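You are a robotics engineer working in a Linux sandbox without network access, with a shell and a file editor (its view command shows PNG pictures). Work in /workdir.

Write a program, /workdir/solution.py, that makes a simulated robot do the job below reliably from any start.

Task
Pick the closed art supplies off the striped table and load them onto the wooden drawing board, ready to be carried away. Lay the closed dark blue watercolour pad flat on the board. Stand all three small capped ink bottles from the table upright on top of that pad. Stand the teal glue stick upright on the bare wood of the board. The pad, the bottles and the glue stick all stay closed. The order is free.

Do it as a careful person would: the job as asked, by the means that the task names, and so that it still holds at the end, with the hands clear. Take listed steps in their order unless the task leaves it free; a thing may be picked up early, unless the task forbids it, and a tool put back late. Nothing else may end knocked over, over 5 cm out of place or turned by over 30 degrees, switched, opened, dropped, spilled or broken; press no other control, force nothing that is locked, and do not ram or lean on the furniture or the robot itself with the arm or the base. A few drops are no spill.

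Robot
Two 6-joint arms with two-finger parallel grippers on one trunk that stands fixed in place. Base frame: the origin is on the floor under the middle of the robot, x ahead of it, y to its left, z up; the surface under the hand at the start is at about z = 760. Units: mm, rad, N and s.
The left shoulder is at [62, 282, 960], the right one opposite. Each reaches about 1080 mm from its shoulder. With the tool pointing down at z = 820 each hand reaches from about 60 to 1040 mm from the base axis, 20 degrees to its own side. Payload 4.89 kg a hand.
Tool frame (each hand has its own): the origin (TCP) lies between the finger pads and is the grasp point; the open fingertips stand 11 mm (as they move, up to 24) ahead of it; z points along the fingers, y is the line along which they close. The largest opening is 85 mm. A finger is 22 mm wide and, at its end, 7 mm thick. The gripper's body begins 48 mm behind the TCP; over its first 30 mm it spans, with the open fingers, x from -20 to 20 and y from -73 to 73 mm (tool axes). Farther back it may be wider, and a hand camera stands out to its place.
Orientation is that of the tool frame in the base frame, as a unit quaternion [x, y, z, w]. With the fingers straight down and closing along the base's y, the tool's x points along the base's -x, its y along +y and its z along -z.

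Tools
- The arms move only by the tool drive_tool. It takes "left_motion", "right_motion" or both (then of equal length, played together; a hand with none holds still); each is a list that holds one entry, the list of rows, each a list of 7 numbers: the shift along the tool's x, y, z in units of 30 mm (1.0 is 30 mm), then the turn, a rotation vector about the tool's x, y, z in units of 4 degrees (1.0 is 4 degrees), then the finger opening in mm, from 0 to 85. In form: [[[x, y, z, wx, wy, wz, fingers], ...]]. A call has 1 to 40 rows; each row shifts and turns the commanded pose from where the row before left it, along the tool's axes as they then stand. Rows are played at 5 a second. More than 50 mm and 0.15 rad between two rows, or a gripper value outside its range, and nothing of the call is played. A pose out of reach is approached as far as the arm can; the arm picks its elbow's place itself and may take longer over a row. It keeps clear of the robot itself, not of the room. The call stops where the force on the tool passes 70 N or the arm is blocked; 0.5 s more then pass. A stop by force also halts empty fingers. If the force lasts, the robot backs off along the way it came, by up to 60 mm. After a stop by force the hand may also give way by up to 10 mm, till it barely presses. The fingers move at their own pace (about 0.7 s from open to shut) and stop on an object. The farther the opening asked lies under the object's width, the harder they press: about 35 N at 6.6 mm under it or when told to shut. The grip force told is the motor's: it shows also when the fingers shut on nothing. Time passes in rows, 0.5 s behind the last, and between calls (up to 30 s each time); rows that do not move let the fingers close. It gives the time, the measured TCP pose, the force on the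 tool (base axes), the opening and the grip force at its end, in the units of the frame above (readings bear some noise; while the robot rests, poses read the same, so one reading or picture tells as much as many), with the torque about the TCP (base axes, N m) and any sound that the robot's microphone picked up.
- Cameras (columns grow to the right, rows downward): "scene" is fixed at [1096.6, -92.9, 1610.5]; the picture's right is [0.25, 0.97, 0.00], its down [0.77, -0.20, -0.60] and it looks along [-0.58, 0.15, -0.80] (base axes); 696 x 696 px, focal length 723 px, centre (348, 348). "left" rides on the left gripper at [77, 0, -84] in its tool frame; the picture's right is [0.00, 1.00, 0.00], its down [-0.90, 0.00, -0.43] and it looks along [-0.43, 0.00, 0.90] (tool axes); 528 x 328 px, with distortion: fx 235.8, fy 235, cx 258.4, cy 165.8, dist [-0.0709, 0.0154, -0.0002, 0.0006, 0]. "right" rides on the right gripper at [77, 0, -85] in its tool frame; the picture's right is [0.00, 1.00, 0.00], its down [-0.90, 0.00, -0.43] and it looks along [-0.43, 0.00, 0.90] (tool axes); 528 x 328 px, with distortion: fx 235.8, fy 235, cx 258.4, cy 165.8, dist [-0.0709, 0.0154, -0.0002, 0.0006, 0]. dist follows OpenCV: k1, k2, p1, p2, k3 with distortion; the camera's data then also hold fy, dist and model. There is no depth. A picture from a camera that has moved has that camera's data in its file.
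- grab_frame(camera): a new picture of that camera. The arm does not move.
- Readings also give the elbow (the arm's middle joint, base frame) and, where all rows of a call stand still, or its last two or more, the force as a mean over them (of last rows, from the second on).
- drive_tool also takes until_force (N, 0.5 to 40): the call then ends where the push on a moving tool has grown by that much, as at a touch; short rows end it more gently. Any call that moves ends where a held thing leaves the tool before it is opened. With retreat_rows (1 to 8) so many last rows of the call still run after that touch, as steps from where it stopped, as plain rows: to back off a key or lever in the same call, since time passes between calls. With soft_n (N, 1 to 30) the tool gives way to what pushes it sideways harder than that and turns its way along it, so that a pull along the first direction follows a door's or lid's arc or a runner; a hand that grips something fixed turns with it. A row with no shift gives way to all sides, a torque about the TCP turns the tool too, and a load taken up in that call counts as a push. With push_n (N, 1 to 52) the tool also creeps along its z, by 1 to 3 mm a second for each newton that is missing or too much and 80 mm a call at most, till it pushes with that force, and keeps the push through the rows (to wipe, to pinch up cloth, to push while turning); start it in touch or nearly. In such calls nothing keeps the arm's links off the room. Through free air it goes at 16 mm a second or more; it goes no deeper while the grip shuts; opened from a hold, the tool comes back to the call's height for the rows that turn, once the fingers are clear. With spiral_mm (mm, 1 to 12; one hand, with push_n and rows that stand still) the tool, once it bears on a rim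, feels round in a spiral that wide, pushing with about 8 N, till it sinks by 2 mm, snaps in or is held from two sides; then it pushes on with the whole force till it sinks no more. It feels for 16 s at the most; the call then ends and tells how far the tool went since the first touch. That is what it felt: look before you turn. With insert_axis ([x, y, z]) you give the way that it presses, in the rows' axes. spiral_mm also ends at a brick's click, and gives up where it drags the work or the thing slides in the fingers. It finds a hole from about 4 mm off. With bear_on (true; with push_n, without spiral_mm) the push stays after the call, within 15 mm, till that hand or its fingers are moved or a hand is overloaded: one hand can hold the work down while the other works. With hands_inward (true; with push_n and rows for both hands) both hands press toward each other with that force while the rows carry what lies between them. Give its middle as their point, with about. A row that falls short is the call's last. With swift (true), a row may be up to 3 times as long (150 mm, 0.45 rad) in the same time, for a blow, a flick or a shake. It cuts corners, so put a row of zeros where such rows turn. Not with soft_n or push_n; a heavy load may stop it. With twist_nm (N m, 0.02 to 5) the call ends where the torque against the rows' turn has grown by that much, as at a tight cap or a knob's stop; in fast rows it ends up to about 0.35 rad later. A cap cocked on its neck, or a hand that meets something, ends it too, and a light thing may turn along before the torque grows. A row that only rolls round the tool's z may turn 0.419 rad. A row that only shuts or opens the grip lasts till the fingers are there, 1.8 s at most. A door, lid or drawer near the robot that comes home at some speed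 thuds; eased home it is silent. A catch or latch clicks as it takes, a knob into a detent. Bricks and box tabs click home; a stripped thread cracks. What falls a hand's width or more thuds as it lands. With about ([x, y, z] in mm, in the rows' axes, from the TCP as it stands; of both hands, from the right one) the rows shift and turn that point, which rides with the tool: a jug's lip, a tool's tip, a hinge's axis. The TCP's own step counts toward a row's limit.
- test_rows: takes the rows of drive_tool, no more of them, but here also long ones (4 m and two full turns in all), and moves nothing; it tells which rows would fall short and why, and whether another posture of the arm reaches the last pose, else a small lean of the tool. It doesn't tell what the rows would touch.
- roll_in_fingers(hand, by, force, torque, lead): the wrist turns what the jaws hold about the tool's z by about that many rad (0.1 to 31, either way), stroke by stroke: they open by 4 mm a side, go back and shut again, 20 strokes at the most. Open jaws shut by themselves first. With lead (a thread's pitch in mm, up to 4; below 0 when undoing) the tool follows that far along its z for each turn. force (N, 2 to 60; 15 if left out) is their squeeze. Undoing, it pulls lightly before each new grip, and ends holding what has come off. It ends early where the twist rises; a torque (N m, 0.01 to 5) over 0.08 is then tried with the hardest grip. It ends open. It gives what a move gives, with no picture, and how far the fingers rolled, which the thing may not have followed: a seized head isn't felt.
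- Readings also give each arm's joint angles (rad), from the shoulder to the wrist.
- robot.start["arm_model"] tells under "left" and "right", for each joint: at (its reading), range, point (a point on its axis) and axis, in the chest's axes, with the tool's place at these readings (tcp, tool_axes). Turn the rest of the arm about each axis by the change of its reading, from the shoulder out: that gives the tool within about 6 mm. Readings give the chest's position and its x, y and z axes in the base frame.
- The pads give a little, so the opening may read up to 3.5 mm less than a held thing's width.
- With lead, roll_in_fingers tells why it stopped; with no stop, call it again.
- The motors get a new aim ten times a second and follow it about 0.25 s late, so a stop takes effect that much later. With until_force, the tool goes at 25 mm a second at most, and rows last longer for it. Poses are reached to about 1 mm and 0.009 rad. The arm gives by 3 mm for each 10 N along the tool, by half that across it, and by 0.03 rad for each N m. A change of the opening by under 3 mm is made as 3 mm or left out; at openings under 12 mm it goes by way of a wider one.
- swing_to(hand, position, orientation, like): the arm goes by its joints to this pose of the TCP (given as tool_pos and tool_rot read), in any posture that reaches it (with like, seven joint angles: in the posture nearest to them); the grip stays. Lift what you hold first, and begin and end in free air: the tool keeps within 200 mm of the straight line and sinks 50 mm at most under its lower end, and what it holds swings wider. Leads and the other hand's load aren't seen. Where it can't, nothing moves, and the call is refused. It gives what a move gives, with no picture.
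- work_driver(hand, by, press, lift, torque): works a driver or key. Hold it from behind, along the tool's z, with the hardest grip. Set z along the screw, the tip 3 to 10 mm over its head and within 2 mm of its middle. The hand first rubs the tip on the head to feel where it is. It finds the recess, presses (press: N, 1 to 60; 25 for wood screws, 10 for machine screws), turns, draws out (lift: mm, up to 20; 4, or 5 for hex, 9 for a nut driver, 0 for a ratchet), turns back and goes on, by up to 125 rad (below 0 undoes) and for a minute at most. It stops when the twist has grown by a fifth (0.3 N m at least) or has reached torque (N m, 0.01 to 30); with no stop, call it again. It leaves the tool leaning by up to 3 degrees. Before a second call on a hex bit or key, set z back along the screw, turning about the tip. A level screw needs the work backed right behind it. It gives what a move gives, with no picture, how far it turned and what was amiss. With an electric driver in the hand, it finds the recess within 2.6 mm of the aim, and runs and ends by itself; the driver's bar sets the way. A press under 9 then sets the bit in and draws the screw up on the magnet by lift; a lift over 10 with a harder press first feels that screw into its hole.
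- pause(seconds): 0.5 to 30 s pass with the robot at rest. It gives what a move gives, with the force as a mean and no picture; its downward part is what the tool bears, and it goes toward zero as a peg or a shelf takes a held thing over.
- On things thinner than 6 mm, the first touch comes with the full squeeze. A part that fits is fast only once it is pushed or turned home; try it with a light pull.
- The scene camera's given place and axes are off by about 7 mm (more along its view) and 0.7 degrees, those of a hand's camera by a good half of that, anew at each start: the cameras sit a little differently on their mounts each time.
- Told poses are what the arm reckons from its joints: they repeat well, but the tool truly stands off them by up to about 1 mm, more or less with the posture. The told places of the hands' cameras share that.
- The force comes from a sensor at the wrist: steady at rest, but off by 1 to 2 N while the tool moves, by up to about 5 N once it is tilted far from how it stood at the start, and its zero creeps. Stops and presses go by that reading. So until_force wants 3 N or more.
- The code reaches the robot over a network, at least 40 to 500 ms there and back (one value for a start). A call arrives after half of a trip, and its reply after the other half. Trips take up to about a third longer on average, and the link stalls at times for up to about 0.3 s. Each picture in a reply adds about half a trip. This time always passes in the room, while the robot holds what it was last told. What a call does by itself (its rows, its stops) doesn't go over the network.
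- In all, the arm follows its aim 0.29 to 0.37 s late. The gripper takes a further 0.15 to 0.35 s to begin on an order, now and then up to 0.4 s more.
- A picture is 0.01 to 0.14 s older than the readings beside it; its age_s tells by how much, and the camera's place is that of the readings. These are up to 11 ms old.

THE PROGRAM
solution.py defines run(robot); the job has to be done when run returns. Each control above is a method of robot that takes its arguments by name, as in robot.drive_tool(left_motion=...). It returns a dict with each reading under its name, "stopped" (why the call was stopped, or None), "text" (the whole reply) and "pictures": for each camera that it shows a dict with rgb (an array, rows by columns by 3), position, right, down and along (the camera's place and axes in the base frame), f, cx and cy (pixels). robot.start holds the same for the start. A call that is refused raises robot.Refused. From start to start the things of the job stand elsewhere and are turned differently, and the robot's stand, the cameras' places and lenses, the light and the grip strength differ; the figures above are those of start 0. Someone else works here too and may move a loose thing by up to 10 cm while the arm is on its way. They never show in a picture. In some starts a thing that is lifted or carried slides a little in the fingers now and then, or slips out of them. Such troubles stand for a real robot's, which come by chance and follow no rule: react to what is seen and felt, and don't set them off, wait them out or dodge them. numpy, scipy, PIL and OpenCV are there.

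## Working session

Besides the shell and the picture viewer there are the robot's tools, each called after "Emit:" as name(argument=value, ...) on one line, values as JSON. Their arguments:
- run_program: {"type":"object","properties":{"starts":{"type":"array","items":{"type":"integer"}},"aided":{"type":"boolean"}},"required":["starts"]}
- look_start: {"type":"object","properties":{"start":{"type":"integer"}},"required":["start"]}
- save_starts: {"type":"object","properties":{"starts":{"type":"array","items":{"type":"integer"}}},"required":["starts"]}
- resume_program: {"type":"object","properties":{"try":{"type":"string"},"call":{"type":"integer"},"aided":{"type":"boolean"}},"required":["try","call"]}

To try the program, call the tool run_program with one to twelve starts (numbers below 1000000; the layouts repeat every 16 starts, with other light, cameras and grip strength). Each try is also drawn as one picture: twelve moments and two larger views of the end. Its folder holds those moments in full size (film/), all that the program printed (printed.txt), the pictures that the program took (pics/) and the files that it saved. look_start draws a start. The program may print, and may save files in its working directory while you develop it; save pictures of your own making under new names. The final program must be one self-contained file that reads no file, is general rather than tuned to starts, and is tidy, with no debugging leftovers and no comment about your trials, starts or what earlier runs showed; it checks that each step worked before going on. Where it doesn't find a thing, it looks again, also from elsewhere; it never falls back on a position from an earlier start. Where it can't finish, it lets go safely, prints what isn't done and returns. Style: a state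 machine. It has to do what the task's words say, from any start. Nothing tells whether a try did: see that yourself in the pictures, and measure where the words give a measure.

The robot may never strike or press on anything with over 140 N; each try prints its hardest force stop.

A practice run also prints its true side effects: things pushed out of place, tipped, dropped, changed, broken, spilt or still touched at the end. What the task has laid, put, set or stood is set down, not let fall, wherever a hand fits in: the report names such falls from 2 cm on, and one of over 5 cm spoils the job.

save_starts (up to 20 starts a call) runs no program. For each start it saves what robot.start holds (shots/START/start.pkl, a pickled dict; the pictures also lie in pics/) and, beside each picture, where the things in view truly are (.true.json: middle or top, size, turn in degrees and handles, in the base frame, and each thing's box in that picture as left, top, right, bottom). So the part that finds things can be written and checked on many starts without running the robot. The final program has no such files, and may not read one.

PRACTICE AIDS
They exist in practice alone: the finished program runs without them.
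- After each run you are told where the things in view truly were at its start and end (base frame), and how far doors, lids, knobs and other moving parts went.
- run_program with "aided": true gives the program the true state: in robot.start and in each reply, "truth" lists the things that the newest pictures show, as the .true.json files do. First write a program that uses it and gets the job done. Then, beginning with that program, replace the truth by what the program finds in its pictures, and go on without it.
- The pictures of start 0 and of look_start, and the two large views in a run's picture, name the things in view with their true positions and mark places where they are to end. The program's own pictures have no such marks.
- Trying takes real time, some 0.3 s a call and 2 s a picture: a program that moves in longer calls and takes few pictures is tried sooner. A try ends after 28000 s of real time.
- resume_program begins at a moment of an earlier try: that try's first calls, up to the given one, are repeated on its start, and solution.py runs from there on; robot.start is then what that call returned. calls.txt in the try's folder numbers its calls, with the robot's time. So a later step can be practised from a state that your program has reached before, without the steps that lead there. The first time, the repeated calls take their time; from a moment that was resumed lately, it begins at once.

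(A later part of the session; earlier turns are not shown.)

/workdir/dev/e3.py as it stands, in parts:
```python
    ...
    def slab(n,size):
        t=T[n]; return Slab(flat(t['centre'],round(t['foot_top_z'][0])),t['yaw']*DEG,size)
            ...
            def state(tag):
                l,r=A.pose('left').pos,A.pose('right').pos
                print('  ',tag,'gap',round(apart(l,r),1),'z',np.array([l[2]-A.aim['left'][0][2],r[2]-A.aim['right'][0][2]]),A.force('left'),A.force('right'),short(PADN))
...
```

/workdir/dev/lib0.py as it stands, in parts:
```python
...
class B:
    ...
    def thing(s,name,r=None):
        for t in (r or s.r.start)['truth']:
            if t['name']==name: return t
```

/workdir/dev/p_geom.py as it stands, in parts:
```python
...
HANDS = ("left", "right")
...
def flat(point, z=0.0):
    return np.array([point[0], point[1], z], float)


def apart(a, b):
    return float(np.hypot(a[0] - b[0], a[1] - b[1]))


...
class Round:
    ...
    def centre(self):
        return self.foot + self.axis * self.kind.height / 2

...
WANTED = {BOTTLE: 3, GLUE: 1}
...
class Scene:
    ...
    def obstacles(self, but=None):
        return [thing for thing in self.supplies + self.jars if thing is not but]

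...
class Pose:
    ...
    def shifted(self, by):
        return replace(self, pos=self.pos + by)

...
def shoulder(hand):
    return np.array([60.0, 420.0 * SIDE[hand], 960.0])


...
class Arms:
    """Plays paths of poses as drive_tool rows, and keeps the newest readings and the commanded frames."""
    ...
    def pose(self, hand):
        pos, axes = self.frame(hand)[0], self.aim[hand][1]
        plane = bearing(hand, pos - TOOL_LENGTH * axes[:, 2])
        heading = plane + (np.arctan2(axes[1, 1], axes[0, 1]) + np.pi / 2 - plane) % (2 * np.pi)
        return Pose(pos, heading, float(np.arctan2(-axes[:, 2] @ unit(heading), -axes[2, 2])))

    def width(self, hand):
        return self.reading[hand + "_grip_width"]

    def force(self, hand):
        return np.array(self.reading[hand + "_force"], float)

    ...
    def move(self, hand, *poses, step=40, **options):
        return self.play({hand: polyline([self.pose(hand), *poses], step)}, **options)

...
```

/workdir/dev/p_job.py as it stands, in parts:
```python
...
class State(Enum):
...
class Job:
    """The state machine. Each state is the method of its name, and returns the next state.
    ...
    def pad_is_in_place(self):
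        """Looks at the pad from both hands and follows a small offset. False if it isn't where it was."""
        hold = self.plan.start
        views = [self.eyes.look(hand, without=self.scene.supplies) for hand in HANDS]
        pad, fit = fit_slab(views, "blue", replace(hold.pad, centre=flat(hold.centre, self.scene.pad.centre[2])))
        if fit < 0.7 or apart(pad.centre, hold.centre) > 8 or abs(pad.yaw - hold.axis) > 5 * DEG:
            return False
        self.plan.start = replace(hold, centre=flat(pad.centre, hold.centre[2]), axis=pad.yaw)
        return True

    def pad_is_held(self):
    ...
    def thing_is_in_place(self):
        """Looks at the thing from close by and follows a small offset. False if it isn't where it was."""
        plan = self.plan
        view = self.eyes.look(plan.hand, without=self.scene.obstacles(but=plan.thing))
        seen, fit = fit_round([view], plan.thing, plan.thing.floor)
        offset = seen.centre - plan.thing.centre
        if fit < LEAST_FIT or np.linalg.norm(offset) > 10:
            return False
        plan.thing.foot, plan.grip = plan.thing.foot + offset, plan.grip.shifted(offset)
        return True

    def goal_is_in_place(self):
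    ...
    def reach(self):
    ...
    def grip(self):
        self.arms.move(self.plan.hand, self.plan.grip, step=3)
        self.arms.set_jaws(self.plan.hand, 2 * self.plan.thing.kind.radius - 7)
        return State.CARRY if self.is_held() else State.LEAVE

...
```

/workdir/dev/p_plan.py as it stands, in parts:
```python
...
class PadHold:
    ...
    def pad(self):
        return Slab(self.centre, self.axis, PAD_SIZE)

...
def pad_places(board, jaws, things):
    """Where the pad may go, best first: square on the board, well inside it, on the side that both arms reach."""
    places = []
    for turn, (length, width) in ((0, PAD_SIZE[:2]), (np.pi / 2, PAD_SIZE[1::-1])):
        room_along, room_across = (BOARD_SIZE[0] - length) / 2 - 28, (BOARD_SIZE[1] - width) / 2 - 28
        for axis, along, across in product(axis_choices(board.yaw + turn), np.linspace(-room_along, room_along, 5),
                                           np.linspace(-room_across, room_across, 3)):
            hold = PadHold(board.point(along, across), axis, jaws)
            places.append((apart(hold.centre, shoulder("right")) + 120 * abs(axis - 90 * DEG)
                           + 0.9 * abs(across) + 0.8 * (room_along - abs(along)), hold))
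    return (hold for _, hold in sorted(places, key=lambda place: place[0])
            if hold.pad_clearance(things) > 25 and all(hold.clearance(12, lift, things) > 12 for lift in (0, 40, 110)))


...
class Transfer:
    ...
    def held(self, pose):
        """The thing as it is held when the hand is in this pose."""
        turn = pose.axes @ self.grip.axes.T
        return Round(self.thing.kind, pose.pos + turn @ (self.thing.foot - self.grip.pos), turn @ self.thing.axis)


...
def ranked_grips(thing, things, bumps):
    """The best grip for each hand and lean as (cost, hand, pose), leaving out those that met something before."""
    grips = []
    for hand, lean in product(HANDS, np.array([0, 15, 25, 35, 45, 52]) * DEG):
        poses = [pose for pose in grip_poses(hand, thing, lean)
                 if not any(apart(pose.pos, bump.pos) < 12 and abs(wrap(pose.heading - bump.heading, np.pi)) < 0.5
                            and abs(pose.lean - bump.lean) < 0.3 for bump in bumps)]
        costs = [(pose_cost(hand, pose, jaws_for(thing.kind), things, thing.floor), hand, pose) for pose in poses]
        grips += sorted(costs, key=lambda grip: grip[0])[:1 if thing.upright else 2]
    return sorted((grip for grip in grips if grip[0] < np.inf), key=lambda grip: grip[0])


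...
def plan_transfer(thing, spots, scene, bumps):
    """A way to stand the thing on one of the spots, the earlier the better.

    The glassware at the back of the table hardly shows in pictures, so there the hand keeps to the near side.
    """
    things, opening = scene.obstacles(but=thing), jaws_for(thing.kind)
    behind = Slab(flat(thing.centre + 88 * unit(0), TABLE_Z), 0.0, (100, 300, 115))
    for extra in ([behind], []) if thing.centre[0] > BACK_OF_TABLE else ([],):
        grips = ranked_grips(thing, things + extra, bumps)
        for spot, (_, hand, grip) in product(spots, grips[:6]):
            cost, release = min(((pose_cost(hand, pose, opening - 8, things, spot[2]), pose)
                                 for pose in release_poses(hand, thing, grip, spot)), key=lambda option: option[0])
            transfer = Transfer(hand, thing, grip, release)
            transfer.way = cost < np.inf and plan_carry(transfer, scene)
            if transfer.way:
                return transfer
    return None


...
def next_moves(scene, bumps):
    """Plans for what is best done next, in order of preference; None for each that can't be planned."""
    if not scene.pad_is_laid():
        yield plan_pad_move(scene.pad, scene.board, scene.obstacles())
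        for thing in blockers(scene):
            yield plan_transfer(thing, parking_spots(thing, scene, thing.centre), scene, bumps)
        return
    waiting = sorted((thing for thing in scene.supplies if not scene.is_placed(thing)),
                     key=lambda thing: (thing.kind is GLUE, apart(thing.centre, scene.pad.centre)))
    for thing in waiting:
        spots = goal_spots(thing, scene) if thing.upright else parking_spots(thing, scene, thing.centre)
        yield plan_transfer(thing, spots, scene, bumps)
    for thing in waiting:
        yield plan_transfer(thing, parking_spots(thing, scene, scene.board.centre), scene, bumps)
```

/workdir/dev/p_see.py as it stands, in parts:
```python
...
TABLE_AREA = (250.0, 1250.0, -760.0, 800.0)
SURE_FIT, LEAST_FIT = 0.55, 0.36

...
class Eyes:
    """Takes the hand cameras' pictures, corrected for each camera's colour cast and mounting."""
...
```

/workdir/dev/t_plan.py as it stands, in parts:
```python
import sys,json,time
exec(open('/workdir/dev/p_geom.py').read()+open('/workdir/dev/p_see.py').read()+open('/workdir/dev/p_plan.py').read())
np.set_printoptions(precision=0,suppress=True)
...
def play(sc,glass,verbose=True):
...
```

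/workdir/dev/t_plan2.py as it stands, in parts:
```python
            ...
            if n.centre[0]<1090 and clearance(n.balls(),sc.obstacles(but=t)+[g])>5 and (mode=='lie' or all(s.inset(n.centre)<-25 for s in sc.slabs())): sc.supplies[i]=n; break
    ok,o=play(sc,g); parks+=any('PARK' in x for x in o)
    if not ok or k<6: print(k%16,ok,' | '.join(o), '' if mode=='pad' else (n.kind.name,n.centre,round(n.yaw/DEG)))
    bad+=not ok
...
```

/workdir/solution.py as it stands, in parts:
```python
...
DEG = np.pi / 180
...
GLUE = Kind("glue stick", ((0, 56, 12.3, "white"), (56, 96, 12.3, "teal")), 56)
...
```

```bash
cd /workdir/dev; python - <<'EOF'
s=open('p_plan.py').read()
s=s.replace("np.array([0, 15, 25, 35, 45, 52]) * DEG):","np.array([0, 15, 25, 35, 45] if thing.upright else [35, 44, 52]) * DEG):")
s=s.replace("product(spots, grips[:6])","product(spots, grips[:12])")
s=s.replace("key=lambda thing: (thing.kind is GLUE, apart(thing.centre, scene.pad.centre)))\n    for thing in waiting:","key=lambda thing: (thing.upright, thing.kind is GLUE, apart(thing.centre, scene.pad.centre)))\n    for thing in waiting:")
open('p_plan.py','w').write(s)
s=open('t_plan2.py').read()
s=s.replace("    ok,o=play(sc,g);","    info='' if mode=='pad' else (n.kind.name,n.centre,round(n.yaw/DEG))\n    ok,o=play(sc,g);").replace("' | '.join(o), '' if mode=='pad' else (n.kind.name,n.centre,round(n.yaw/DEG)))","' | '.join(o[:2]+o[-1:]),info)").replace("if not ok or k<6","if (not ok and bad<14) or k<5")
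open('t_plan2.py','w').write(s)
EOF
python t_plan2.py lie 96
```

```text
0 True i PARK r l-44 z36 0.1s | i l l0 z36 0.3s | g l l0 z36 0.2s ('ink bottle', array([ 560., -217.,  781.]), -34)
1 True i PARK r l35 z36 0.1s | i l l0 z36 0.4s | g l l0 z36 0.3s ('ink bottle', array([546., 123., 787.]), -142)
2 True i PARK l l-44 z36 0.1s | i l l0 z36 0.3s | g l l0 z36 0.2s ('ink bottle', array([562., 186., 787.]), 13)
3 True i PARK r l35 z36b 0.1s | i l l0 z36 0.3s | g l l35 z36 0.1s ('ink bottle', array([649., 229., 800.]), -143)
4 True i PARK r l35 z36 0.1s | i l l0 z36 0.3s | g l l15 z36 0.1s ('ink bottle', array([ 555., -189.,  781.]), -91)
14 False i l l0 z36 0.4s | i l l0 z36 0.4s | STUCK ('glue stick', array([873., 311., 772.]), 18)
3 False i l l0 z36 0.3s | i r l0 z36 0.3s | STUCK ('glue stick', array([1030.,  170.,  772.]), -68)
10 False i l l0 z36 0.4s | i l l0 z36 0.4s | STUCK ('glue stick', array([822., 306., 772.]), 36)
1 False i l l0 z36 0.4s | i r l0 z36 0.3s | STUCK ('glue stick', array([782., 187., 772.]), -12)
10 False i l l0 z36 0.4s | i r l15 z36 0.3s | STUCK ('ink bottle', array([677., 157., 781.]), 0)
14 False i l l0 z36 0.4s | i l l0 z36 0.4s | STUCK ('glue stick', array([859., 239., 772.]), -52)
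10 False i l l0 z36 0.4s | i l l0 z36 0.4s | STUCK ('glue stick', array([1046.,  197.,  772.]), -74)
15 False i l l0 z36 0.4s | i r l0 z36 0.4s | STUCK ('glue stick', array([787., 229., 772.]), 29)
3 False i l l0 z36 0.4s | i r l0 z36 0.4s | STUCK ('glue stick', array([925., 171., 772.]), 19)
12 False i l l0 z36 0.4s | i l l0 z36 0.5s | STUCK ('glue stick', array([791., 163., 772.]), -48)
lie bad 10 of 96 parks 86
```

```bash
cd /workdir/dev; cat > p_dbg.py <<'EOF'


# ---- development logging (not part of the final program)
import pickle, functools, traceback
log = functools.partial(print, file=open("log.txt", "w"), flush=True)
np.set_printoptions(precision=1, suppress=True, linewidth=200)
_data, _now, _T = [], {"state": ""}, {}
_step, _look, _play, _fr, _fs, _distinct, _run, _read = Job.step, Eyes.look, Arms.play, fit_round, fit_slab, distinct, run, read_scene
def _short(t): return f"{t.kind.name[0]}{t.centre.round().astype(int).tolist()}{'' if t.upright else 'L%d' % (t.yaw / DEG)}"
def step(self, state):
    _now["state"] = state.name; _now["job"] = self
    new = _step(self, state)
    a = self.arms; p = self.plan
    if state is State.DECIDE and isinstance(p, PadMove) and new is State.REACH_PAD:
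        log("PLAN pad", p.start.centre, round(p.start.axis / DEG), "j", p.start.jaws, "g", p.gap, "slant", p.start.slant, "z", p.way[0].centre[2], "->", p.end.centre, round(p.end.axis / DEG))
    elif state is State.DECIDE and new is State.REACH:
        log("PLAN", p.hand, _short(p.thing), "h/l", round(p.grip.heading / DEG), round(p.grip.lean / DEG), "->", p.held(p.release).foot, round(p.release.heading / DEG), round(p.release.lean / DEG), "z", round(p.way[0].pos[2]))
    elif state in (State.GRIP_PAD, State.CARRY_PAD, State.LAY_PAD):
        log(" ", state.name, ">", new.name, "gap %.1f" % apart(a.pose("left").pos, a.pose("right").pos), a.force("left"), a.force("right"))
    elif state in (State.GRIP, State.CARRY, State.SET_DOWN, State.PUT_BACK):
        log(" ", state.name, ">", new.name, "w", a.width(p.hand), "gf", a.reading[p.hand + "_grip_force"], "dz %.1f" % (a.pose(p.hand).pos[2] - p.release.pos[2]) if state is State.SET_DOWN else "")
    elif state in (State.REACH, State.REACH_PAD) and new in (State.LEAVE, State.LEAVE_PAD):
        log("  ABORT", state.name)
    elif state in (State.SURVEY, State.CALIBRATE):
        s = self.scene
        log(state.name, "t=%d" % a.reading["time"], *[(q.centre.round().astype(int).tolist(), round(q.yaw / DEG)) if q else None for q in (s.pad, s.board)], *map(_short, s.supplies), *_now["sc"])
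        if state is State.CALIBRATE: log("  mounts", *[m * [1, 1, 1, 57, 57, 57] for m in self.eyes.mount.values()], [np.round(b, 2).tolist() for b in self.eyes.balance.values()])
    return new
class _Spy:
    def __init__(self, robot): self._r = robot
    def __getattr__(self, k): return getattr(self._r, k)
    def grab_frame(self, camera):
        r = self._r.grab_frame(camera=camera); _now["pic"] = r["pictures"][camera]
        for t in r.get("truth", ()): _T[t["name"]] = t
        return r
    def drive_tool(self, **k):
        r = self._r.drive_tool(**k)
        if r["stopped"] and _now["state"] != "SET_DOWN": log("    STOP", _now["state"], r["time"], r["stopped"][:150])
        for l in r["text"].split("\n"):
            if "sound" in l or "heard" in l: log("    SOUND", _now["state"], l[:150])
        return r
def look(self, hand, without=()):
    v = _look(self, hand, without)
    j = _now["job"]
    _data.append(dict(tag=_now["state"], cam=hand, pic=dict(_now["pic"]), known=dict(_T), mount=self.mount[hand], balance=self.balance[hand],
                      without=[(t.kind.name, t.foot.copy(), t.axis.copy()) for t in without],
                      reading={k: v for k, v in self.arms.reading.items() if k not in ("pictures", "truth", "text")}))
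    return v
def fit_round(views, thing, floor):
    r = _fr(views, thing, floor)
    if _now["state"] not in ("SURVEY", "CALIBRATE"): log("    round", _now["state"], "%.2f" % r[1], (r[0].centre - thing.centre)[:2])
    return r
def fit_slab(views, colour, slab):
    r = _fs(views, colour, slab)
    if _now["state"] not in ("SURVEY", "CALIBRATE"): log("    slab", _now["state"], colour, "%.2f" % r[1], (r[0].centre - slab.centre)[:2], "%.1f" % ((r[0].yaw - slab.yaw) / DEG))
    return r
def distinct(fits, least):
    if least == LEAST_FIT:
        o = []
        for t, s in sorted(fits, key=lambda f: -f[1]):
            if all(apart(t.centre, q.centre) > 37 for q, _ in o): o.append((t, s))
        if o: _now["sc"].append("[" + " ".join(f"{s:.2f}{'' if t.upright else 'L'}" for t, s in o[:WANTED[t.kind] + 1]) + "]")
    return _distinct(fits, least)
def read_scene(views):
    _now["sc"] = []
    return _read(views)
Job.step, Eyes.look = step, look
def run(robot):
    try:
        _run(_Spy(robot))
    except Exception:
        log(traceback.format_exc()); raise
    finally:
        pickle.dump(_data, open("data.pkl", "wb"))
EOF
cat > build.sh <<'EOF'
#!/bin/bash
cd /workdir/dev; cat p_geom.py p_see.py p_plan.py p_job.py "$@" > ../solution.py; python -m py_compile ../solution.py && wc -l ../solution.py
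EOF
chmod +x build.sh; ./build.sh p_dbg.py
```

```text
1254 ../solution.py
```

Emit:
run_program(starts=[320,327,330])

```text
start 320: the program ran to its end; ended at 232 s after 128 calls; force stops 0; side effects: none; picture: runs/017_start320/film.png
truly, at the start (base frame, mm): small watercolour block middle [515.0, -100.0, 765.0], turned 0.0 degrees; drawing board middle [655.0, 258.0, 763.0], turned 85.0 degrees; red ink bottle middle [570.0, -260.0, 791.0], turned -90.0 degrees; green ink bottle middle [680.0, -300.0, 791.0], turned -90.0 degrees; blue ink bottle middle [700.0, 0.0, 791.0], turned -90.0 degrees; glue stick middle [849.0, 287.0, 808.0], turned 36.0 degrees; lid middle [570.0, -260.0, 818.0], turned -90.0 degrees; lid middle [680.0, -300.0, 818.0], turned -90.0 degrees; lid middle [700.0, 0.0, 818.0], turned -90.0 degrees; small watercolour block cover middle [515.0, -102.0, 772.0], turned to -0.0 degrees (shut 0.0, open 180.0); mixing flap middle [840.0, -215.0, 772.0], turned to 180.0 degrees (shut 0.0, open 180.0); paper towel middle [820.0, -145.0, 760.0], its own corners [[767.0, -64.0, 761.0], [740.0, -201.0, 760.0], [873.0, -227.0, 760.0], [899.0, -89.0, 761.0]], 0% lying open; mixing dish middle [795.0, -410.0, 767.0], turned -87.0 degrees
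truly, at the end (base frame, mm): small watercolour block middle [652.0, 196.0, 771.0], turned 85.0 degrees; drawing board middle [655.0, 258.0, 763.0], turned 85.0 degrees; red ink bottle middle [678.0, 193.0, 809.0], turned -117.0 degrees; green ink bottle middle [621.0, 145.0, 809.0], turned -49.0 degrees; blue ink bottle middle [631.0, 248.0, 809.0], turned -70.0 degrees; glue stick middle [728.0, 357.0, 814.0], turned 41.0 degrees; lid middle [631.0, 248.0, 836.0], turned -70.0 degrees; lid middle [678.0, 193.0, 836.0], turned -117.0 degrees; lid middle [621.0, 145.0, 836.0], turned -49.0 degrees; small watercolour block cover middle [653.0, 196.0, 778.0], turned to -0.0 degrees (shut 0.0, open 180.0)
truly, parts that move: small watercolour block cover turns from 0 (shut) to 180 (open) degrees: -0 at the start, -0 to -0 on the way, -0 at the end; mixing flap turns from 0 (shut) to 180 (open) degrees: 180 at the start, 180 to 180 on the way, 180 at the end; brush drawer slides from 0 (shut) to 300 (open) mm: 0 at the start, 0 to 0 on the way, 0 at the end; tube drawer slides from 0 (shut) to 300 (open) mm: 0 at the start, 0 to 0 on the way, 0 at the end
Done.

start 327: the program ran to its end; ended at 284 s after 149 calls; force stops 0; side effects: none; picture: runs/017_start327/film.png
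truly, at the start (base frame, mm): small watercolour block middle [507.0, -18.0, 765.0], turned 179.0 degrees; drawing board middle [550.0, 266.0, 763.0], turned -172.0 degrees; red ink bottle middle [520.0, -260.0, 791.0], turned -90.0 degrees; green ink bottle middle [630.0, -300.0, 791.0], turned -90.0 degrees; blue ink bottle middle [650.0, 0.0, 791.0], turned -90.0 degrees; glue stick middle [1012.0, 150.0, 808.0], turned 19.0 degrees; lid middle [520.0, -260.0, 818.0], turned -90.0 degrees; lid middle [630.0, -300.0, 818.0], turned -90.0 degrees; lid middle [650.0, 0.0, 818.0], turned -90.0 degrees; small watercolour block cover middle [507.0, -17.0, 772.0], turned to -0.0 degrees (shut 0.0, open 180.0); paper towel middle [770.0, -145.0, 760.0], its own corners [[717.0, -64.0, 761.0], [690.0, -201.0, 760.0], [823.0, -227.0, 760.0], [849.0, -89.0, 761.0]], 0% lying open; mixing flap middle [790.0, -215.0, 772.0], turned to 180.0 degrees (shut 0.0, open 180.0); mixing dish middle [745.0, -410.0, 767.0], turned -87.0 degrees
truly, at the end (base frame, mm): small watercolour block middle [466.0, 254.0, 771.0], turned -83.0 degrees; drawing board middle [550.0, 266.0, 763.0], turned -172.0 degrees; red ink bottle middle [491.0, 255.0, 809.0], turned -105.0 degrees; green ink bottle middle [446.0, 198.0, 809.0], turned -41.0 degrees; blue ink bottle middle [434.0, 300.0, 809.0], turned -59.0 degrees; glue stick middle [662.0, 220.0, 814.0], turned 21.0 degrees; lid middle [434.0, 300.0, 836.0], turned -59.0 degrees; lid middle [491.0, 255.0, 836.0], turned -105.0 degrees; lid middle [446.0, 198.0, 836.0], turned -41.0 degrees; small watercolour block cover middle [465.0, 254.0, 778.0], turned to -0.0 degrees (shut 0.0, open 180.0); paper towel middle [770.0, -145.0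, 760.0], its own corners [[717.0, -64.0, 761.0], [690.0, -201.0, 760.0], [823.0, -227.0, 760.0], [849.0, -89.0, 761.0]], 0% lying open
truly, parts that move: small watercolour block cover turns from 0 (shut) to 180 (open) degrees: -0 at the start, -0 to -0 on the way, -0 at the end; mixing flap turns from 0 (shut) to 180 (open) degrees: 180 at the start, 180 to 180 on the way, 180 at the end; brush drawer slides from 0 (shut) to 300 (open) mm: 0 at the start, 0 to 0 on the way, 0 at the end; water mister trigger turns from 0 (shut) to 20 (open) degrees: -0 at the start, -0 to -0 on the way, -0 at the end
Done.

start 330: the program ran to its end; ended at 223 s after 129 calls; force stops 0; side effects: none; picture: runs/017_start330/film.png
truly, at the start (base frame, mm): small watercolour block middle [561.0, -68.0, 765.0], turned -9.0 degrees; drawing board middle [581.0, 389.0, 763.0], turned 93.0 degrees; red ink bottle middle [570.0, -260.0, 791.0], turned -90.0 degrees; green ink bottle middle [680.0, -300.0, 791.0], turned -90.0 degrees; blue ink bottle middle [700.0, 0.0, 791.0], turned -90.0 degrees; glue stick middle [1068.0, 211.0, 808.0], turned -47.0 degrees; lid middle [570.0, -260.0, 818.0], turned -90.0 degrees; lid middle [680.0, -300.0, 818.0], turned -90.0 degrees; small watercolour block cover middle [561.0, -70.0, 772.0], turned to -0.0 degrees (shut 0.0, open 180.0); lid middle [700.0, 0.0, 818.0], turned -90.0 degrees; blank sheet middle [825.0, 590.0, 760.0], its own corners [[745.0, 667.0, 761.0], [756.0, 502.0, 761.0], [906.0, 513.0, 761.0], [894.0, 677.0, 761.0]], 0% lying open; kneaded eraser middle [1014.0, 208.0, 766.0]; round brush middle [1050.0, 344.0, 764.0], turned -2.0 degrees; mop brush middle [1050.0, 387.0, 766.0],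 turned 3.0 degrees; sketching pencil middle [1040.0, 453.0, 764.0], turned 4.0 degrees; flower painting middle [893.0, 30.0, 761.0], its own corners [[814.0, 112.0, 762.0], [825.0, -57.0, 763.0], [970.0, -50.0, 762.0], [964.0, 115.0, 762.0]], 0% lying open
truly, at the end (base frame, mm): small watercolour block middle [625.0, 328.0, 771.0], turned 93.0 degrees; drawing board middle [581.0, 389.0, 763.0], turned 93.0 degrees; red ink bottle middle [649.0, 328.0, 809.0], turned -60.0 degrees; green ink bottle middle [605.0, 273.0, 809.0], turned -45.0 degrees; blue ink bottle middle [596.0, 376.0, 809.0], turned -58.0 degrees; glue stick middle [636.0, 495.0, 814.0], turned -26.0 degrees; lid middle [596.0, 376.0, 836.0], turned -58.0 degrees; lid middle [605.0, 273.0, 836.0], turned -45.0 degrees; lid middle [649.0, 328.0, 836.0], turned -60.0 degrees; small watercolour block cover middle [627.0, 328.0, 778.0], turned to -0.0 degrees (shut 0.0, open 180.0)
truly, parts that move: small watercolour block cover turns from 0 (shut) to 180 (open) degrees: -0 at the start, -0 to -0 on the way, -0 at the end; mixing flap turns from 0 (shut) to 180 (open) degrees: 180 at the start, 180 to 180 on the way, 180 at the end; brush drawer slides from 0 (shut) to 300 (open) mm: 0 at the start, 0 to 0 on the way, 0 at the end; tube drawer slides from 0 (shut) to 300 (open) mm: 0 at the start, 0 to 0 on the way, 0 at the end; water mister trigger turns from 0 (shut) to 20 (open) degrees: -0 at the start, -0 to -0 on the way, -0 at the end
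Done.
```

```bash
cd /workdir/runs; for s in 320 327 330; do echo == $s; cat 017_start$s/log.txt; done
```

```text
== 320
CALIBRATE t=18 ([516, -100, 760], 0) ([656, 258, 760], 85) i[701, 0, 792] i[681, -300, 792] i[570, -259, 792] g[850, 288, 808] [0.76 0.67 0.63 0.36] [0.76 0.20]
  mounts [-0.9 -0.4  1.  -0.5  0.4 -0.2] [3.5 0.2 1.5 0.3 0.4 0. ] [[0.02, 0.0, 114.5], [0.0, 0.01, 113.35]]
PLAN pad [ 515.5 -100.   760. ] 0 j 72 g 14 slant 0.0 z 784.0 -> [649.9 196.3 766. ] 85
    slab REACH_PAD blue 0.92 [-0.5 -1.5] 0.2
    slab REACH_PAD blue 0.94 [-0.5  5.5] 1.7
  GRIP_PAD > CARRY_PAD gap 204.5 [16.   2.2 -0.4] [-18.7  -2.5   5. ]
  CARRY_PAD > LAY_PAD gap 204.8 [-0.2 15.9 -1.9] [ -0.3 -15.8  -1.1]
  LAY_PAD > LEAVE_PAD gap 204.7 [ 0.6 16.5 -0.9] [ -1.4 -18.    2.4]
SURVEY t=74 ([654, 195, 766], 85) ([656, 258, 760], 85) i[701, 0, 792] i[572, -259, 792] i[682, -300, 792] g[850, 288, 808] [0.74 0.67 0.65 0.38] [0.75 0.18]
PLAN left i[701, 0, 792] h/l 157 0 -> [632.9 249.2 778.5] 176 0 z 826
    round REACH 0.59 [2. 0.]
    round REACH 0.80 [-1.  0.]
  GRIP > CARRY w 41.9 gf 28.0 
    slab CARRY blue 0.92 [-0.5  4. ] 0.0
  CARRY > SET_DOWN w 41.9 gf 27.3 
  SET_DOWN > LEAVE w 41.9 gf 27.2 dz 0.0
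SURVEY t=114 ([654, 195, 766], 85) ([656, 258, 760], 85) i[632, 249, 810] i[573, -260, 792] i[681, -300, 792] g[850, 288, 808] [0.78 0.66 0.66 0.38] [0.75 0.17]
PLAN right i[573, -260, 792] h/l 183 0 -> [679.9 192.6 778.5] 156 0 z 826
    round REACH 0.77 [-2.  1.]
    round REACH 0.76 [0. 1.]
  GRIP > CARRY w 41.9 gf 28.3 
    slab CARRY blue 0.91 [0.5 0. ] 0.2
  CARRY > SET_DOWN w 41.9 gf 27.8 
  SET_DOWN > LEAVE w 41.9 gf 27.6 dz 0.6
SURVEY t=153 ([654, 195, 766], 84) ([656, 258, 760], 85) i[679, 195, 810] i[632, 249, 810] i[681, -299, 792] g[850, 288, 808] [0.75 0.74 0.65 0.38] [0.75 0.18]
PLAN right i[681, -299, 792] h/l 179 0 -> [623.1 145.7 778.5] 215 0 z 826
    round REACH 0.80 [0. 0.]
    round REACH 0.78 [0. 0.]
  GRIP > CARRY w 41.9 gf 27.8 
    slab CARRY blue 0.96 [-2.  2.] 0.0
  CARRY > SET_DOWN w 41.5 gf 27.1 
  SET_DOWN > LEAVE w 41.5 gf 27.6 dz 0.6
SURVEY t=192 ([654, 195, 766], 85) ([656, 258, 760], 85) i[632, 249, 810] i[679, 195, 810] i[622, 147, 810] g[850, 288, 808] [0.74 0.73 0.69 0.38] [0.75 0.17]
PLAN left g[850, 288, 808] h/l 180 0 -> [728.  357.4 766. ] 186 0 z 860
    round REACH 0.84 [-1.  0.]
    round REACH 0.92 [0. 0.]
  GRIP > CARRY w 24.8 gf 24.5 
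    slab CARRY board 0.78 [ 0. -1.] 0.1
  CARRY > SET_DOWN w 24.8 gf 24.6 
  SET_DOWN > LEAVE w 24.8 gf 25.0 dz -0.2
SURVEY t=231 ([654, 195, 766], 85) ([656, 258, 760], 85) i[632, 249, 810] i[679, 195, 810] i[622, 147, 810] g[730, 358, 814] [0.74 0.74 0.69 0.38] [0.72 0.18]
== 327
CALIBRATE t=20 ([506, -17, 760], -1) ([548, 265, 760], 8) i[648, 0, 792] i[519, -260, 792] i[629, -300, 792] g[1011, 149, 808] [0.76 0.68 0.67 0.21] [0.70 0.17]
  mounts [-0.5 -2.3 -0.2  0.  -0.1 -0.4] [-0.4  2.5  7.2  0.5  0.3  0.7] [[0.07, -0.0, 87.26], [0.01, 0.03, 122.82]]
PLAN left i[648, 0, 792] h/l 155 0 -> [ 640. -180.  760.] 143 0 z 826
    round REACH 0.58 [ 2. -1.]
    round REACH 0.82 [1. 0.]
  GRIP > CARRY w 42.0 gf 20.2 
  CARRY > SET_DOWN w 42.0 gf 20.3 
  SET_DOWN > LEAVE w 42.0 gf 20.4 dz -1.2
SURVEY t=65 ([508, -16, 760], 179) ([549, 266, 760], 8) i[630, -299, 792] i[521, -259, 792] i[638, -181, 792] g[1013, 149, 808] [0.69 0.64 0.63 0.28] [0.61 0.17]
PLAN pad [507.5 -16.5 760. ] -1 j 72 g 14 slant 0.0 z 784.0 -> [463.8 253.7 766. ] 98
    slab REACH_PAD blue 0.93 [-2.  0.] 0.5
    slab REACH_PAD blue 0.93 [0. 0.] 1.9
  GRIP_PAD > CARRY_PAD gap 203.7 [17.8  0.6 -0.3] [-17.7  -0.3   1.5]
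  CARRY_PAD > LAY_PAD gap 203.4 [-3.3 14.4 -0.7] [  3.6 -14.9  -1.4]
  LAY_PAD > LEAVE_PAD gap 203.3 [-4.3 15.9  3. ] [  3.5 -15.1   1.7]
SURVEY t=117 ([464, 252, 766], 97) ([548, 266, 760], 8) i[631, -300, 792] i[641, -180, 792] i[520, -259, 792] g[1013, 149, 808] [0.68 0.65 0.63 0.27] [0.60 0.17]
PLAN right i[641, -180, 792] h/l 190 0 -> [432.  300.7 778.5] 233 0 z 826
    round REACH 0.57 [-1.  1.]
    round REACH 0.80 [0. 1.]
  GRIP > CARRY w 41.6 gf 20.7 
    slab CARRY blue 0.93 [-2.5  3.5] -0.5
  CARRY > SET_DOWN w 41.6 gf 20.7 
  SET_DOWN > LEAVE w 41.6 gf 20.0 dz -0.1
SURVEY t=160 ([464, 252, 766], 97) ([548, 266, 760], 8) i[433, 300, 810] i[630, -299, 792] i[520, -259, 792] g[1013, 149, 808] [0.76 0.69 0.63 0.28] [0.61 0.18]
PLAN right i[520, -259, 792] h/l 183 0 -> [490.3 255.9 778.5] 168 0 z 826
    round REACH 0.81 [1. 0.]
    round REACH 0.76 [-2.  0.]
  GRIP > CARRY w 42.0 gf 20.8 
    slab CARRY blue 0.94 [-1.  4.] 0.5
  CARRY > SET_DOWN w 42.0 gf 20.4 
  SET_DOWN > LEAVE w 42.0 gf 20.1 dz -0.3
SURVEY t=201 ([464, 253, 766], 97) ([548, 266, 760], 8) i[433, 300, 810] i[490, 255, 810] i[630, -300, 792] g[1013, 149, 808] [0.76 0.71 0.68 0.26] [0.60 0.17]
PLAN right i[630, -300, 792] h/l 179 0 -> [445.4 198.1 778.5] 227 0 z 826
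    round REACH 0.79 [1. 1.]
    round REACH 0.78 [-2.  0.]
  GRIP > CARRY w 42.0 gf 20.3 
    slab CARRY blue 0.98 [-2.   1.5] 0.0
  CARRY > SET_DOWN w 42.0 gf 21.0 
  SET_DOWN > LEAVE w 42.0 gf 20.4 dz -0.6
SURVEY t=240 ([464, 252, 766], 97) ([548, 266, 760], 8) i[433, 300, 810] i[490, 255, 810] i[445, 197, 810] g[1013, 149, 808] [0.76 0.68 0.60 0.28] [0.60 0.17]
PLAN left g[1013, 149, 808] h/l 172 25 -> [660.8 217.4 766. ] 174 25 z 860
    round REACH 0.84 [-3.  1.]
    round REACH 0.81 [0. 0.]
  GRIP > CARRY w 24.4 gf 20.4 
    slab CARRY board 0.93 [-0.5  0.5] 0.2
  CARRY > SET_DOWN w 24.4 gf 20.2 
  SET_DOWN > LEAVE w 24.4 gf 19.8 dz 0.9
SURVEY t=282 ([464, 252, 766], 97) ([552, 266, 760], 8) i[433, 300, 810] i[490, 255, 810] i[445, 197, 810] g[661, 219, 814] [0.75 0.68 0.60 0.29] [0.67 0.17]
== 330
CALIBRATE t=17 ([562, -69, 760], 171) ([582, 388, 760], 93) i[700, 0, 792] i[680, -300, 792] i[570, -260, 792] g[1069, 212, 808] [0.77 0.69 0.66 0.34] [0.74 0.21]
  mounts [-3.5 -1.2  7.3 -0.1  0.   0.2] [-0.7  3.3  6.5 -0.   0.5  0.4] [[0.01, 0.01, 107.5], [-0.05, 0.02, 104.45]]
PLAN pad [561.5 -69.  760. ] -9 j 55 g 14 slant 0.0 z 805.0 -> [625.4 328.  766. ] 93
    slab REACH_PAD blue 0.93 [-1. -1.] -0.5
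    slab REACH_PAD blue 0.93 [0. 2.] -0.5
  GRIP_PAD > CARRY_PAD gap 205.6 [17.4 -5.4 -1.2] [-18.2   2.9   2.8]
  CARRY_PAD > LAY_PAD gap 203.2 [-0.6 15.3 -1.6] [ -0.3 -15.9  -0.5]
  LAY_PAD > LEAVE_PAD gap 203.8 [ 0.5 14.   0.4] [ -1.1 -14.4   0.8]
SURVEY t=73 ([627, 326, 766], 92) ([581, 388, 760], 93) i[701, 0, 792] i[571, -260, 792] i[681, -300, 792] g[1068, 212, 808] [0.74 0.70 0.68 0.37] [0.73 0.20]
PLAN left i[701, 0, 792] h/l 157 0 -> [598.8 377.3 778.5] 190 0 z 826
    round REACH 0.52 [ 1. -1.]
    round REACH 0.80 [1. 1.]
  GRIP > CARRY w 42.0 gf 33.1 
    slab CARRY blue 0.92 [-0.5  3.5] 0.7
  CARRY > SET_DOWN w 42.0 gf 32.7 
  SET_DOWN > LEAVE w 42.0 gf 32.4 dz -0.1
SURVEY t=108 ([628, 326, 766], 92) ([581, 388, 760], 93) i[571, -260, 792] i[681, -301, 792] i[596, 377, 810] g[1069, 211, 808] [0.70 0.67 0.61 0.39] [0.73 0.19]
PLAN left i[571, -260, 792] h/l 136 0 -> [653.5 327.1 778.5] 169 0 z 826
    round REACH 0.80 [ 2. -1.]
    round REACH 0.81 [0. 0.]
  GRIP > CARRY w 41.6 gf 32.7 
    slab CARRY blue 0.93 [0.5 4. ] 0.7
  CARRY > SET_DOWN w 41.2 gf 32.0 
  SET_DOWN > LEAVE w 41.2 gf 31.3 dz 0.3
SURVEY t=146 ([628, 326, 766], 93) ([581, 388, 760], 93) i[650, 328, 810] i[681, -300, 792] i[596, 377, 810] g[1069, 212, 808] [0.79 0.68 0.62 0.38] [0.73 0.19]
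PLAN right i[681, -300, 792] h/l 179 15 -> [604.2 273.2 778.5] 223 15 z 826
    round REACH 0.79 [1. 1.]
    round REACH 0.71 [-2.  1.]
  GRIP > CARRY w 42.0 gf 33.1 
    slab CARRY blue 0.96 [-2.5  3. ] 0.0
  CARRY > SET_DOWN w 42.0 gf 32.9 
  SET_DOWN > LEAVE w 42.0 gf 33.0 dz -0.5
SURVEY t=184 ([628, 326, 766], 93) ([582, 389, 760], 93) i[650, 328, 810] i[606, 274, 810] i[596, 377, 810] g[1069, 212, 808] [0.77 0.71 0.61 0.37] [0.72 0.19]
PLAN left g[1069, 212, 808] h/l 176 35 -> [640.  496.8 766. ] 201 35 z 860
    round REACH 0.85 [0. 0.]
    round REACH 0.70 [0. 0.]
  GRIP > CARRY w 24.8 gf 32.7 
    slab CARRY board 0.78 [2. 0.] 0.2
  CARRY > SET_DOWN w 24.4 gf 32.5 
  SET_DOWN > LEAVE w 24.4 gf 32.8 dz 0.3
SURVEY t=223 ([628, 326, 766], 92) ([581, 388, 760], 93) i[650, 328, 810] i[606, 274, 810] i[596, 376, 810] g[636, 494, 814] [0.77 0.71 0.61 0.37] [0.68 0.19]
```

View /workdir/runs/017_start327/film.png

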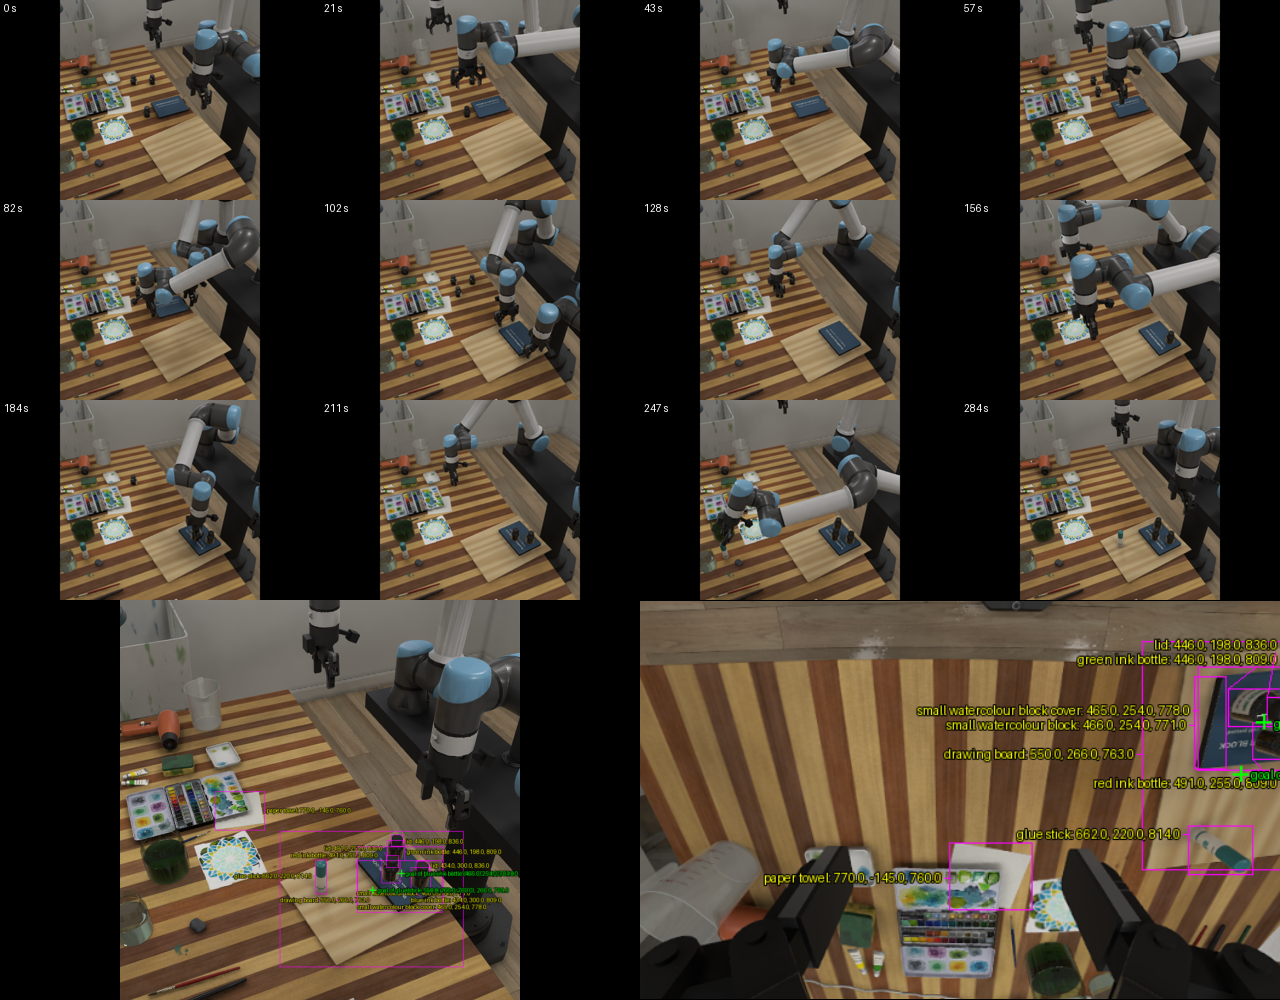

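```bash
cd /workdir/dev; python - <<'EOF'
s=open('p_plan.py').read()
s=s.replace('''            places.append((apart(hold.centre, shoulder("right")) + 120 * abs(axis - 90 * DEG)
''','''            places.append((0.7 * hold.centre[1] + abs(hold.centre[0] - 620) + 120 * abs(axis - 90 * DEG)
''').replace("well inside it, on the side that both arms reach.","well inside it, where both arms reach easily.")
open('p_plan.py','w').write(s)
s=open('p_job.py').read()
s=s.replace('''        """Looks at the pad from both hands and follows a small offset. False if it isn't where it was."""
        hold = self.plan.start
        views = [self.eyes.look(hand, without=self.scene.supplies) for hand in HANDS]
        pad, fit = fit_slab(views, "blue", replace(hold.pad, centre=flat(hold.centre, self.scene.pad.centre[2])))
        if fit < 0.7 or apart(pad.centre, hold.centre) > 8 or abs(pad.yaw - hold.axis) > 5 * DEG:
            return False
        self.plan.start = replace(hold, centre=flat(pad.centre, hold.centre[2]), axis=pad.yaw)
        return True
''','''        pad = self.scene.pad
        seen, fit = fit_slab([self.eyes.look(hand, without=self.scene.supplies) for hand in HANDS], "blue", pad)
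        return fit > 0.7 and apart(seen.centre, pad.centre) < 10 and abs(seen.yaw - pad.yaw) < 5 * DEG
''')
s=s.replace('''        """Looks at the thing from close by and follows a small offset. False if it isn't where it was."""
        plan = self.plan
        view = self.eyes.look(plan.hand, without=self.scene.obstacles(but=plan.thing))
        seen, fit = fit_round([view], plan.thing, plan.thing.floor)
        offset = seen.centre - plan.thing.centre
        if fit < LEAST_FIT or np.linalg.norm(offset) > 10:
            return False
        plan.thing.foot, plan.grip = plan.thing.foot + offset, plan.grip.shifted(offset)
        return True
''','''        thing = self.plan.thing
        seen, fit = fit_round([self.eyes.look(self.plan.hand, without=self.scene.obstacles(but=thing))], thing, thing.floor)
        return fit > CLOSE_FIT and apart(seen.centre, thing.centre) < 8
''')
s=s.replace('''        self.arms.move(self.plan.hand, self.plan.grip, step=3)
''','')
open('p_job.py','w').write(s)
s=open('p_see.py').read()
s=s.replace("SURE_FIT, LEAST_FIT = 0.55, 0.36","SURE_FIT, LEAST_FIT, CLOSE_FIT = 0.55, 0.43, 0.35")
open('p_see.py','w').write(s)
EOF
python t_plan.py | cut -c1-70; ./build.sh p_dbg.py
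```

```text
0 True pad ax0>85 j72 g14 f0 z24 0.0s | i l l0 z36 0.3s | i r l0 z36 0
1 True pad ax100>86 j72 g14 f0 z24 0.0s | i l l0 z36 0.3s | i r l0 z36
2 True pad ax104>90 j72 g14 f0 z24 0.0s | i l l0 z36 0.3s | i l l0 z36
3 True pad ax8>57 j72 g14 f0 z45 0.0s | i l l0 z36 0.3s | i r l0 z36 0
4 True pad ax66>95 j72 g14 f0 z24 0.0s | i l l0 z36 0.3s | i l l0 z36 
5 True pad ax162>87 j72 g14 f0 z24 0.0s | i r l0 z36 0.3s | i r l0 z36
6 True pad ax-4>80 j72 g14 f0 z24 0.0s | i l l0 z36 0.3s | i r l0 z36 
7 True i PARK l l0 z36 0.4s | pad ax-1>98 j72 g14 f0 z24 0.0s | i l l0
8 True pad ax27>93 j72 g14 f0 z24 0.0s | i r l15 z36 0.2s | i l l0 z36
9 True pad ax0>92 j55 g14 f0 z24 0.0s | i l l0 z36 0.3s | i r l0 z36 0
10 True pad ax-9>93 j55 g14 f0 z45 0.1s | i l l0 z36 0.3s | i l l0 z36
11 True pad ax116>79 j72 g14 f0 z24 0.0s | i r l0 z36 0.3s | i r l0 z3
12 True pad ax89>89 j72 g14 f0 z24 0.0s | i l l0 z36 0.3s | i l l0 z36
13 True pad ax155>85 j72 g14 f0 z24 0.0s | i l l0 z36 0.3s | i l l0 z3
14 True pad ax139>99 j72 g14 f0 z24 0.0s | i l l0 z36 0.3s | i l l0 z3
15 True pad ax-10>79 j72 g14 f0 z24 0.0s | i l l0 z36 0.3s | i l l0 z3
1242 ../solution.py
```

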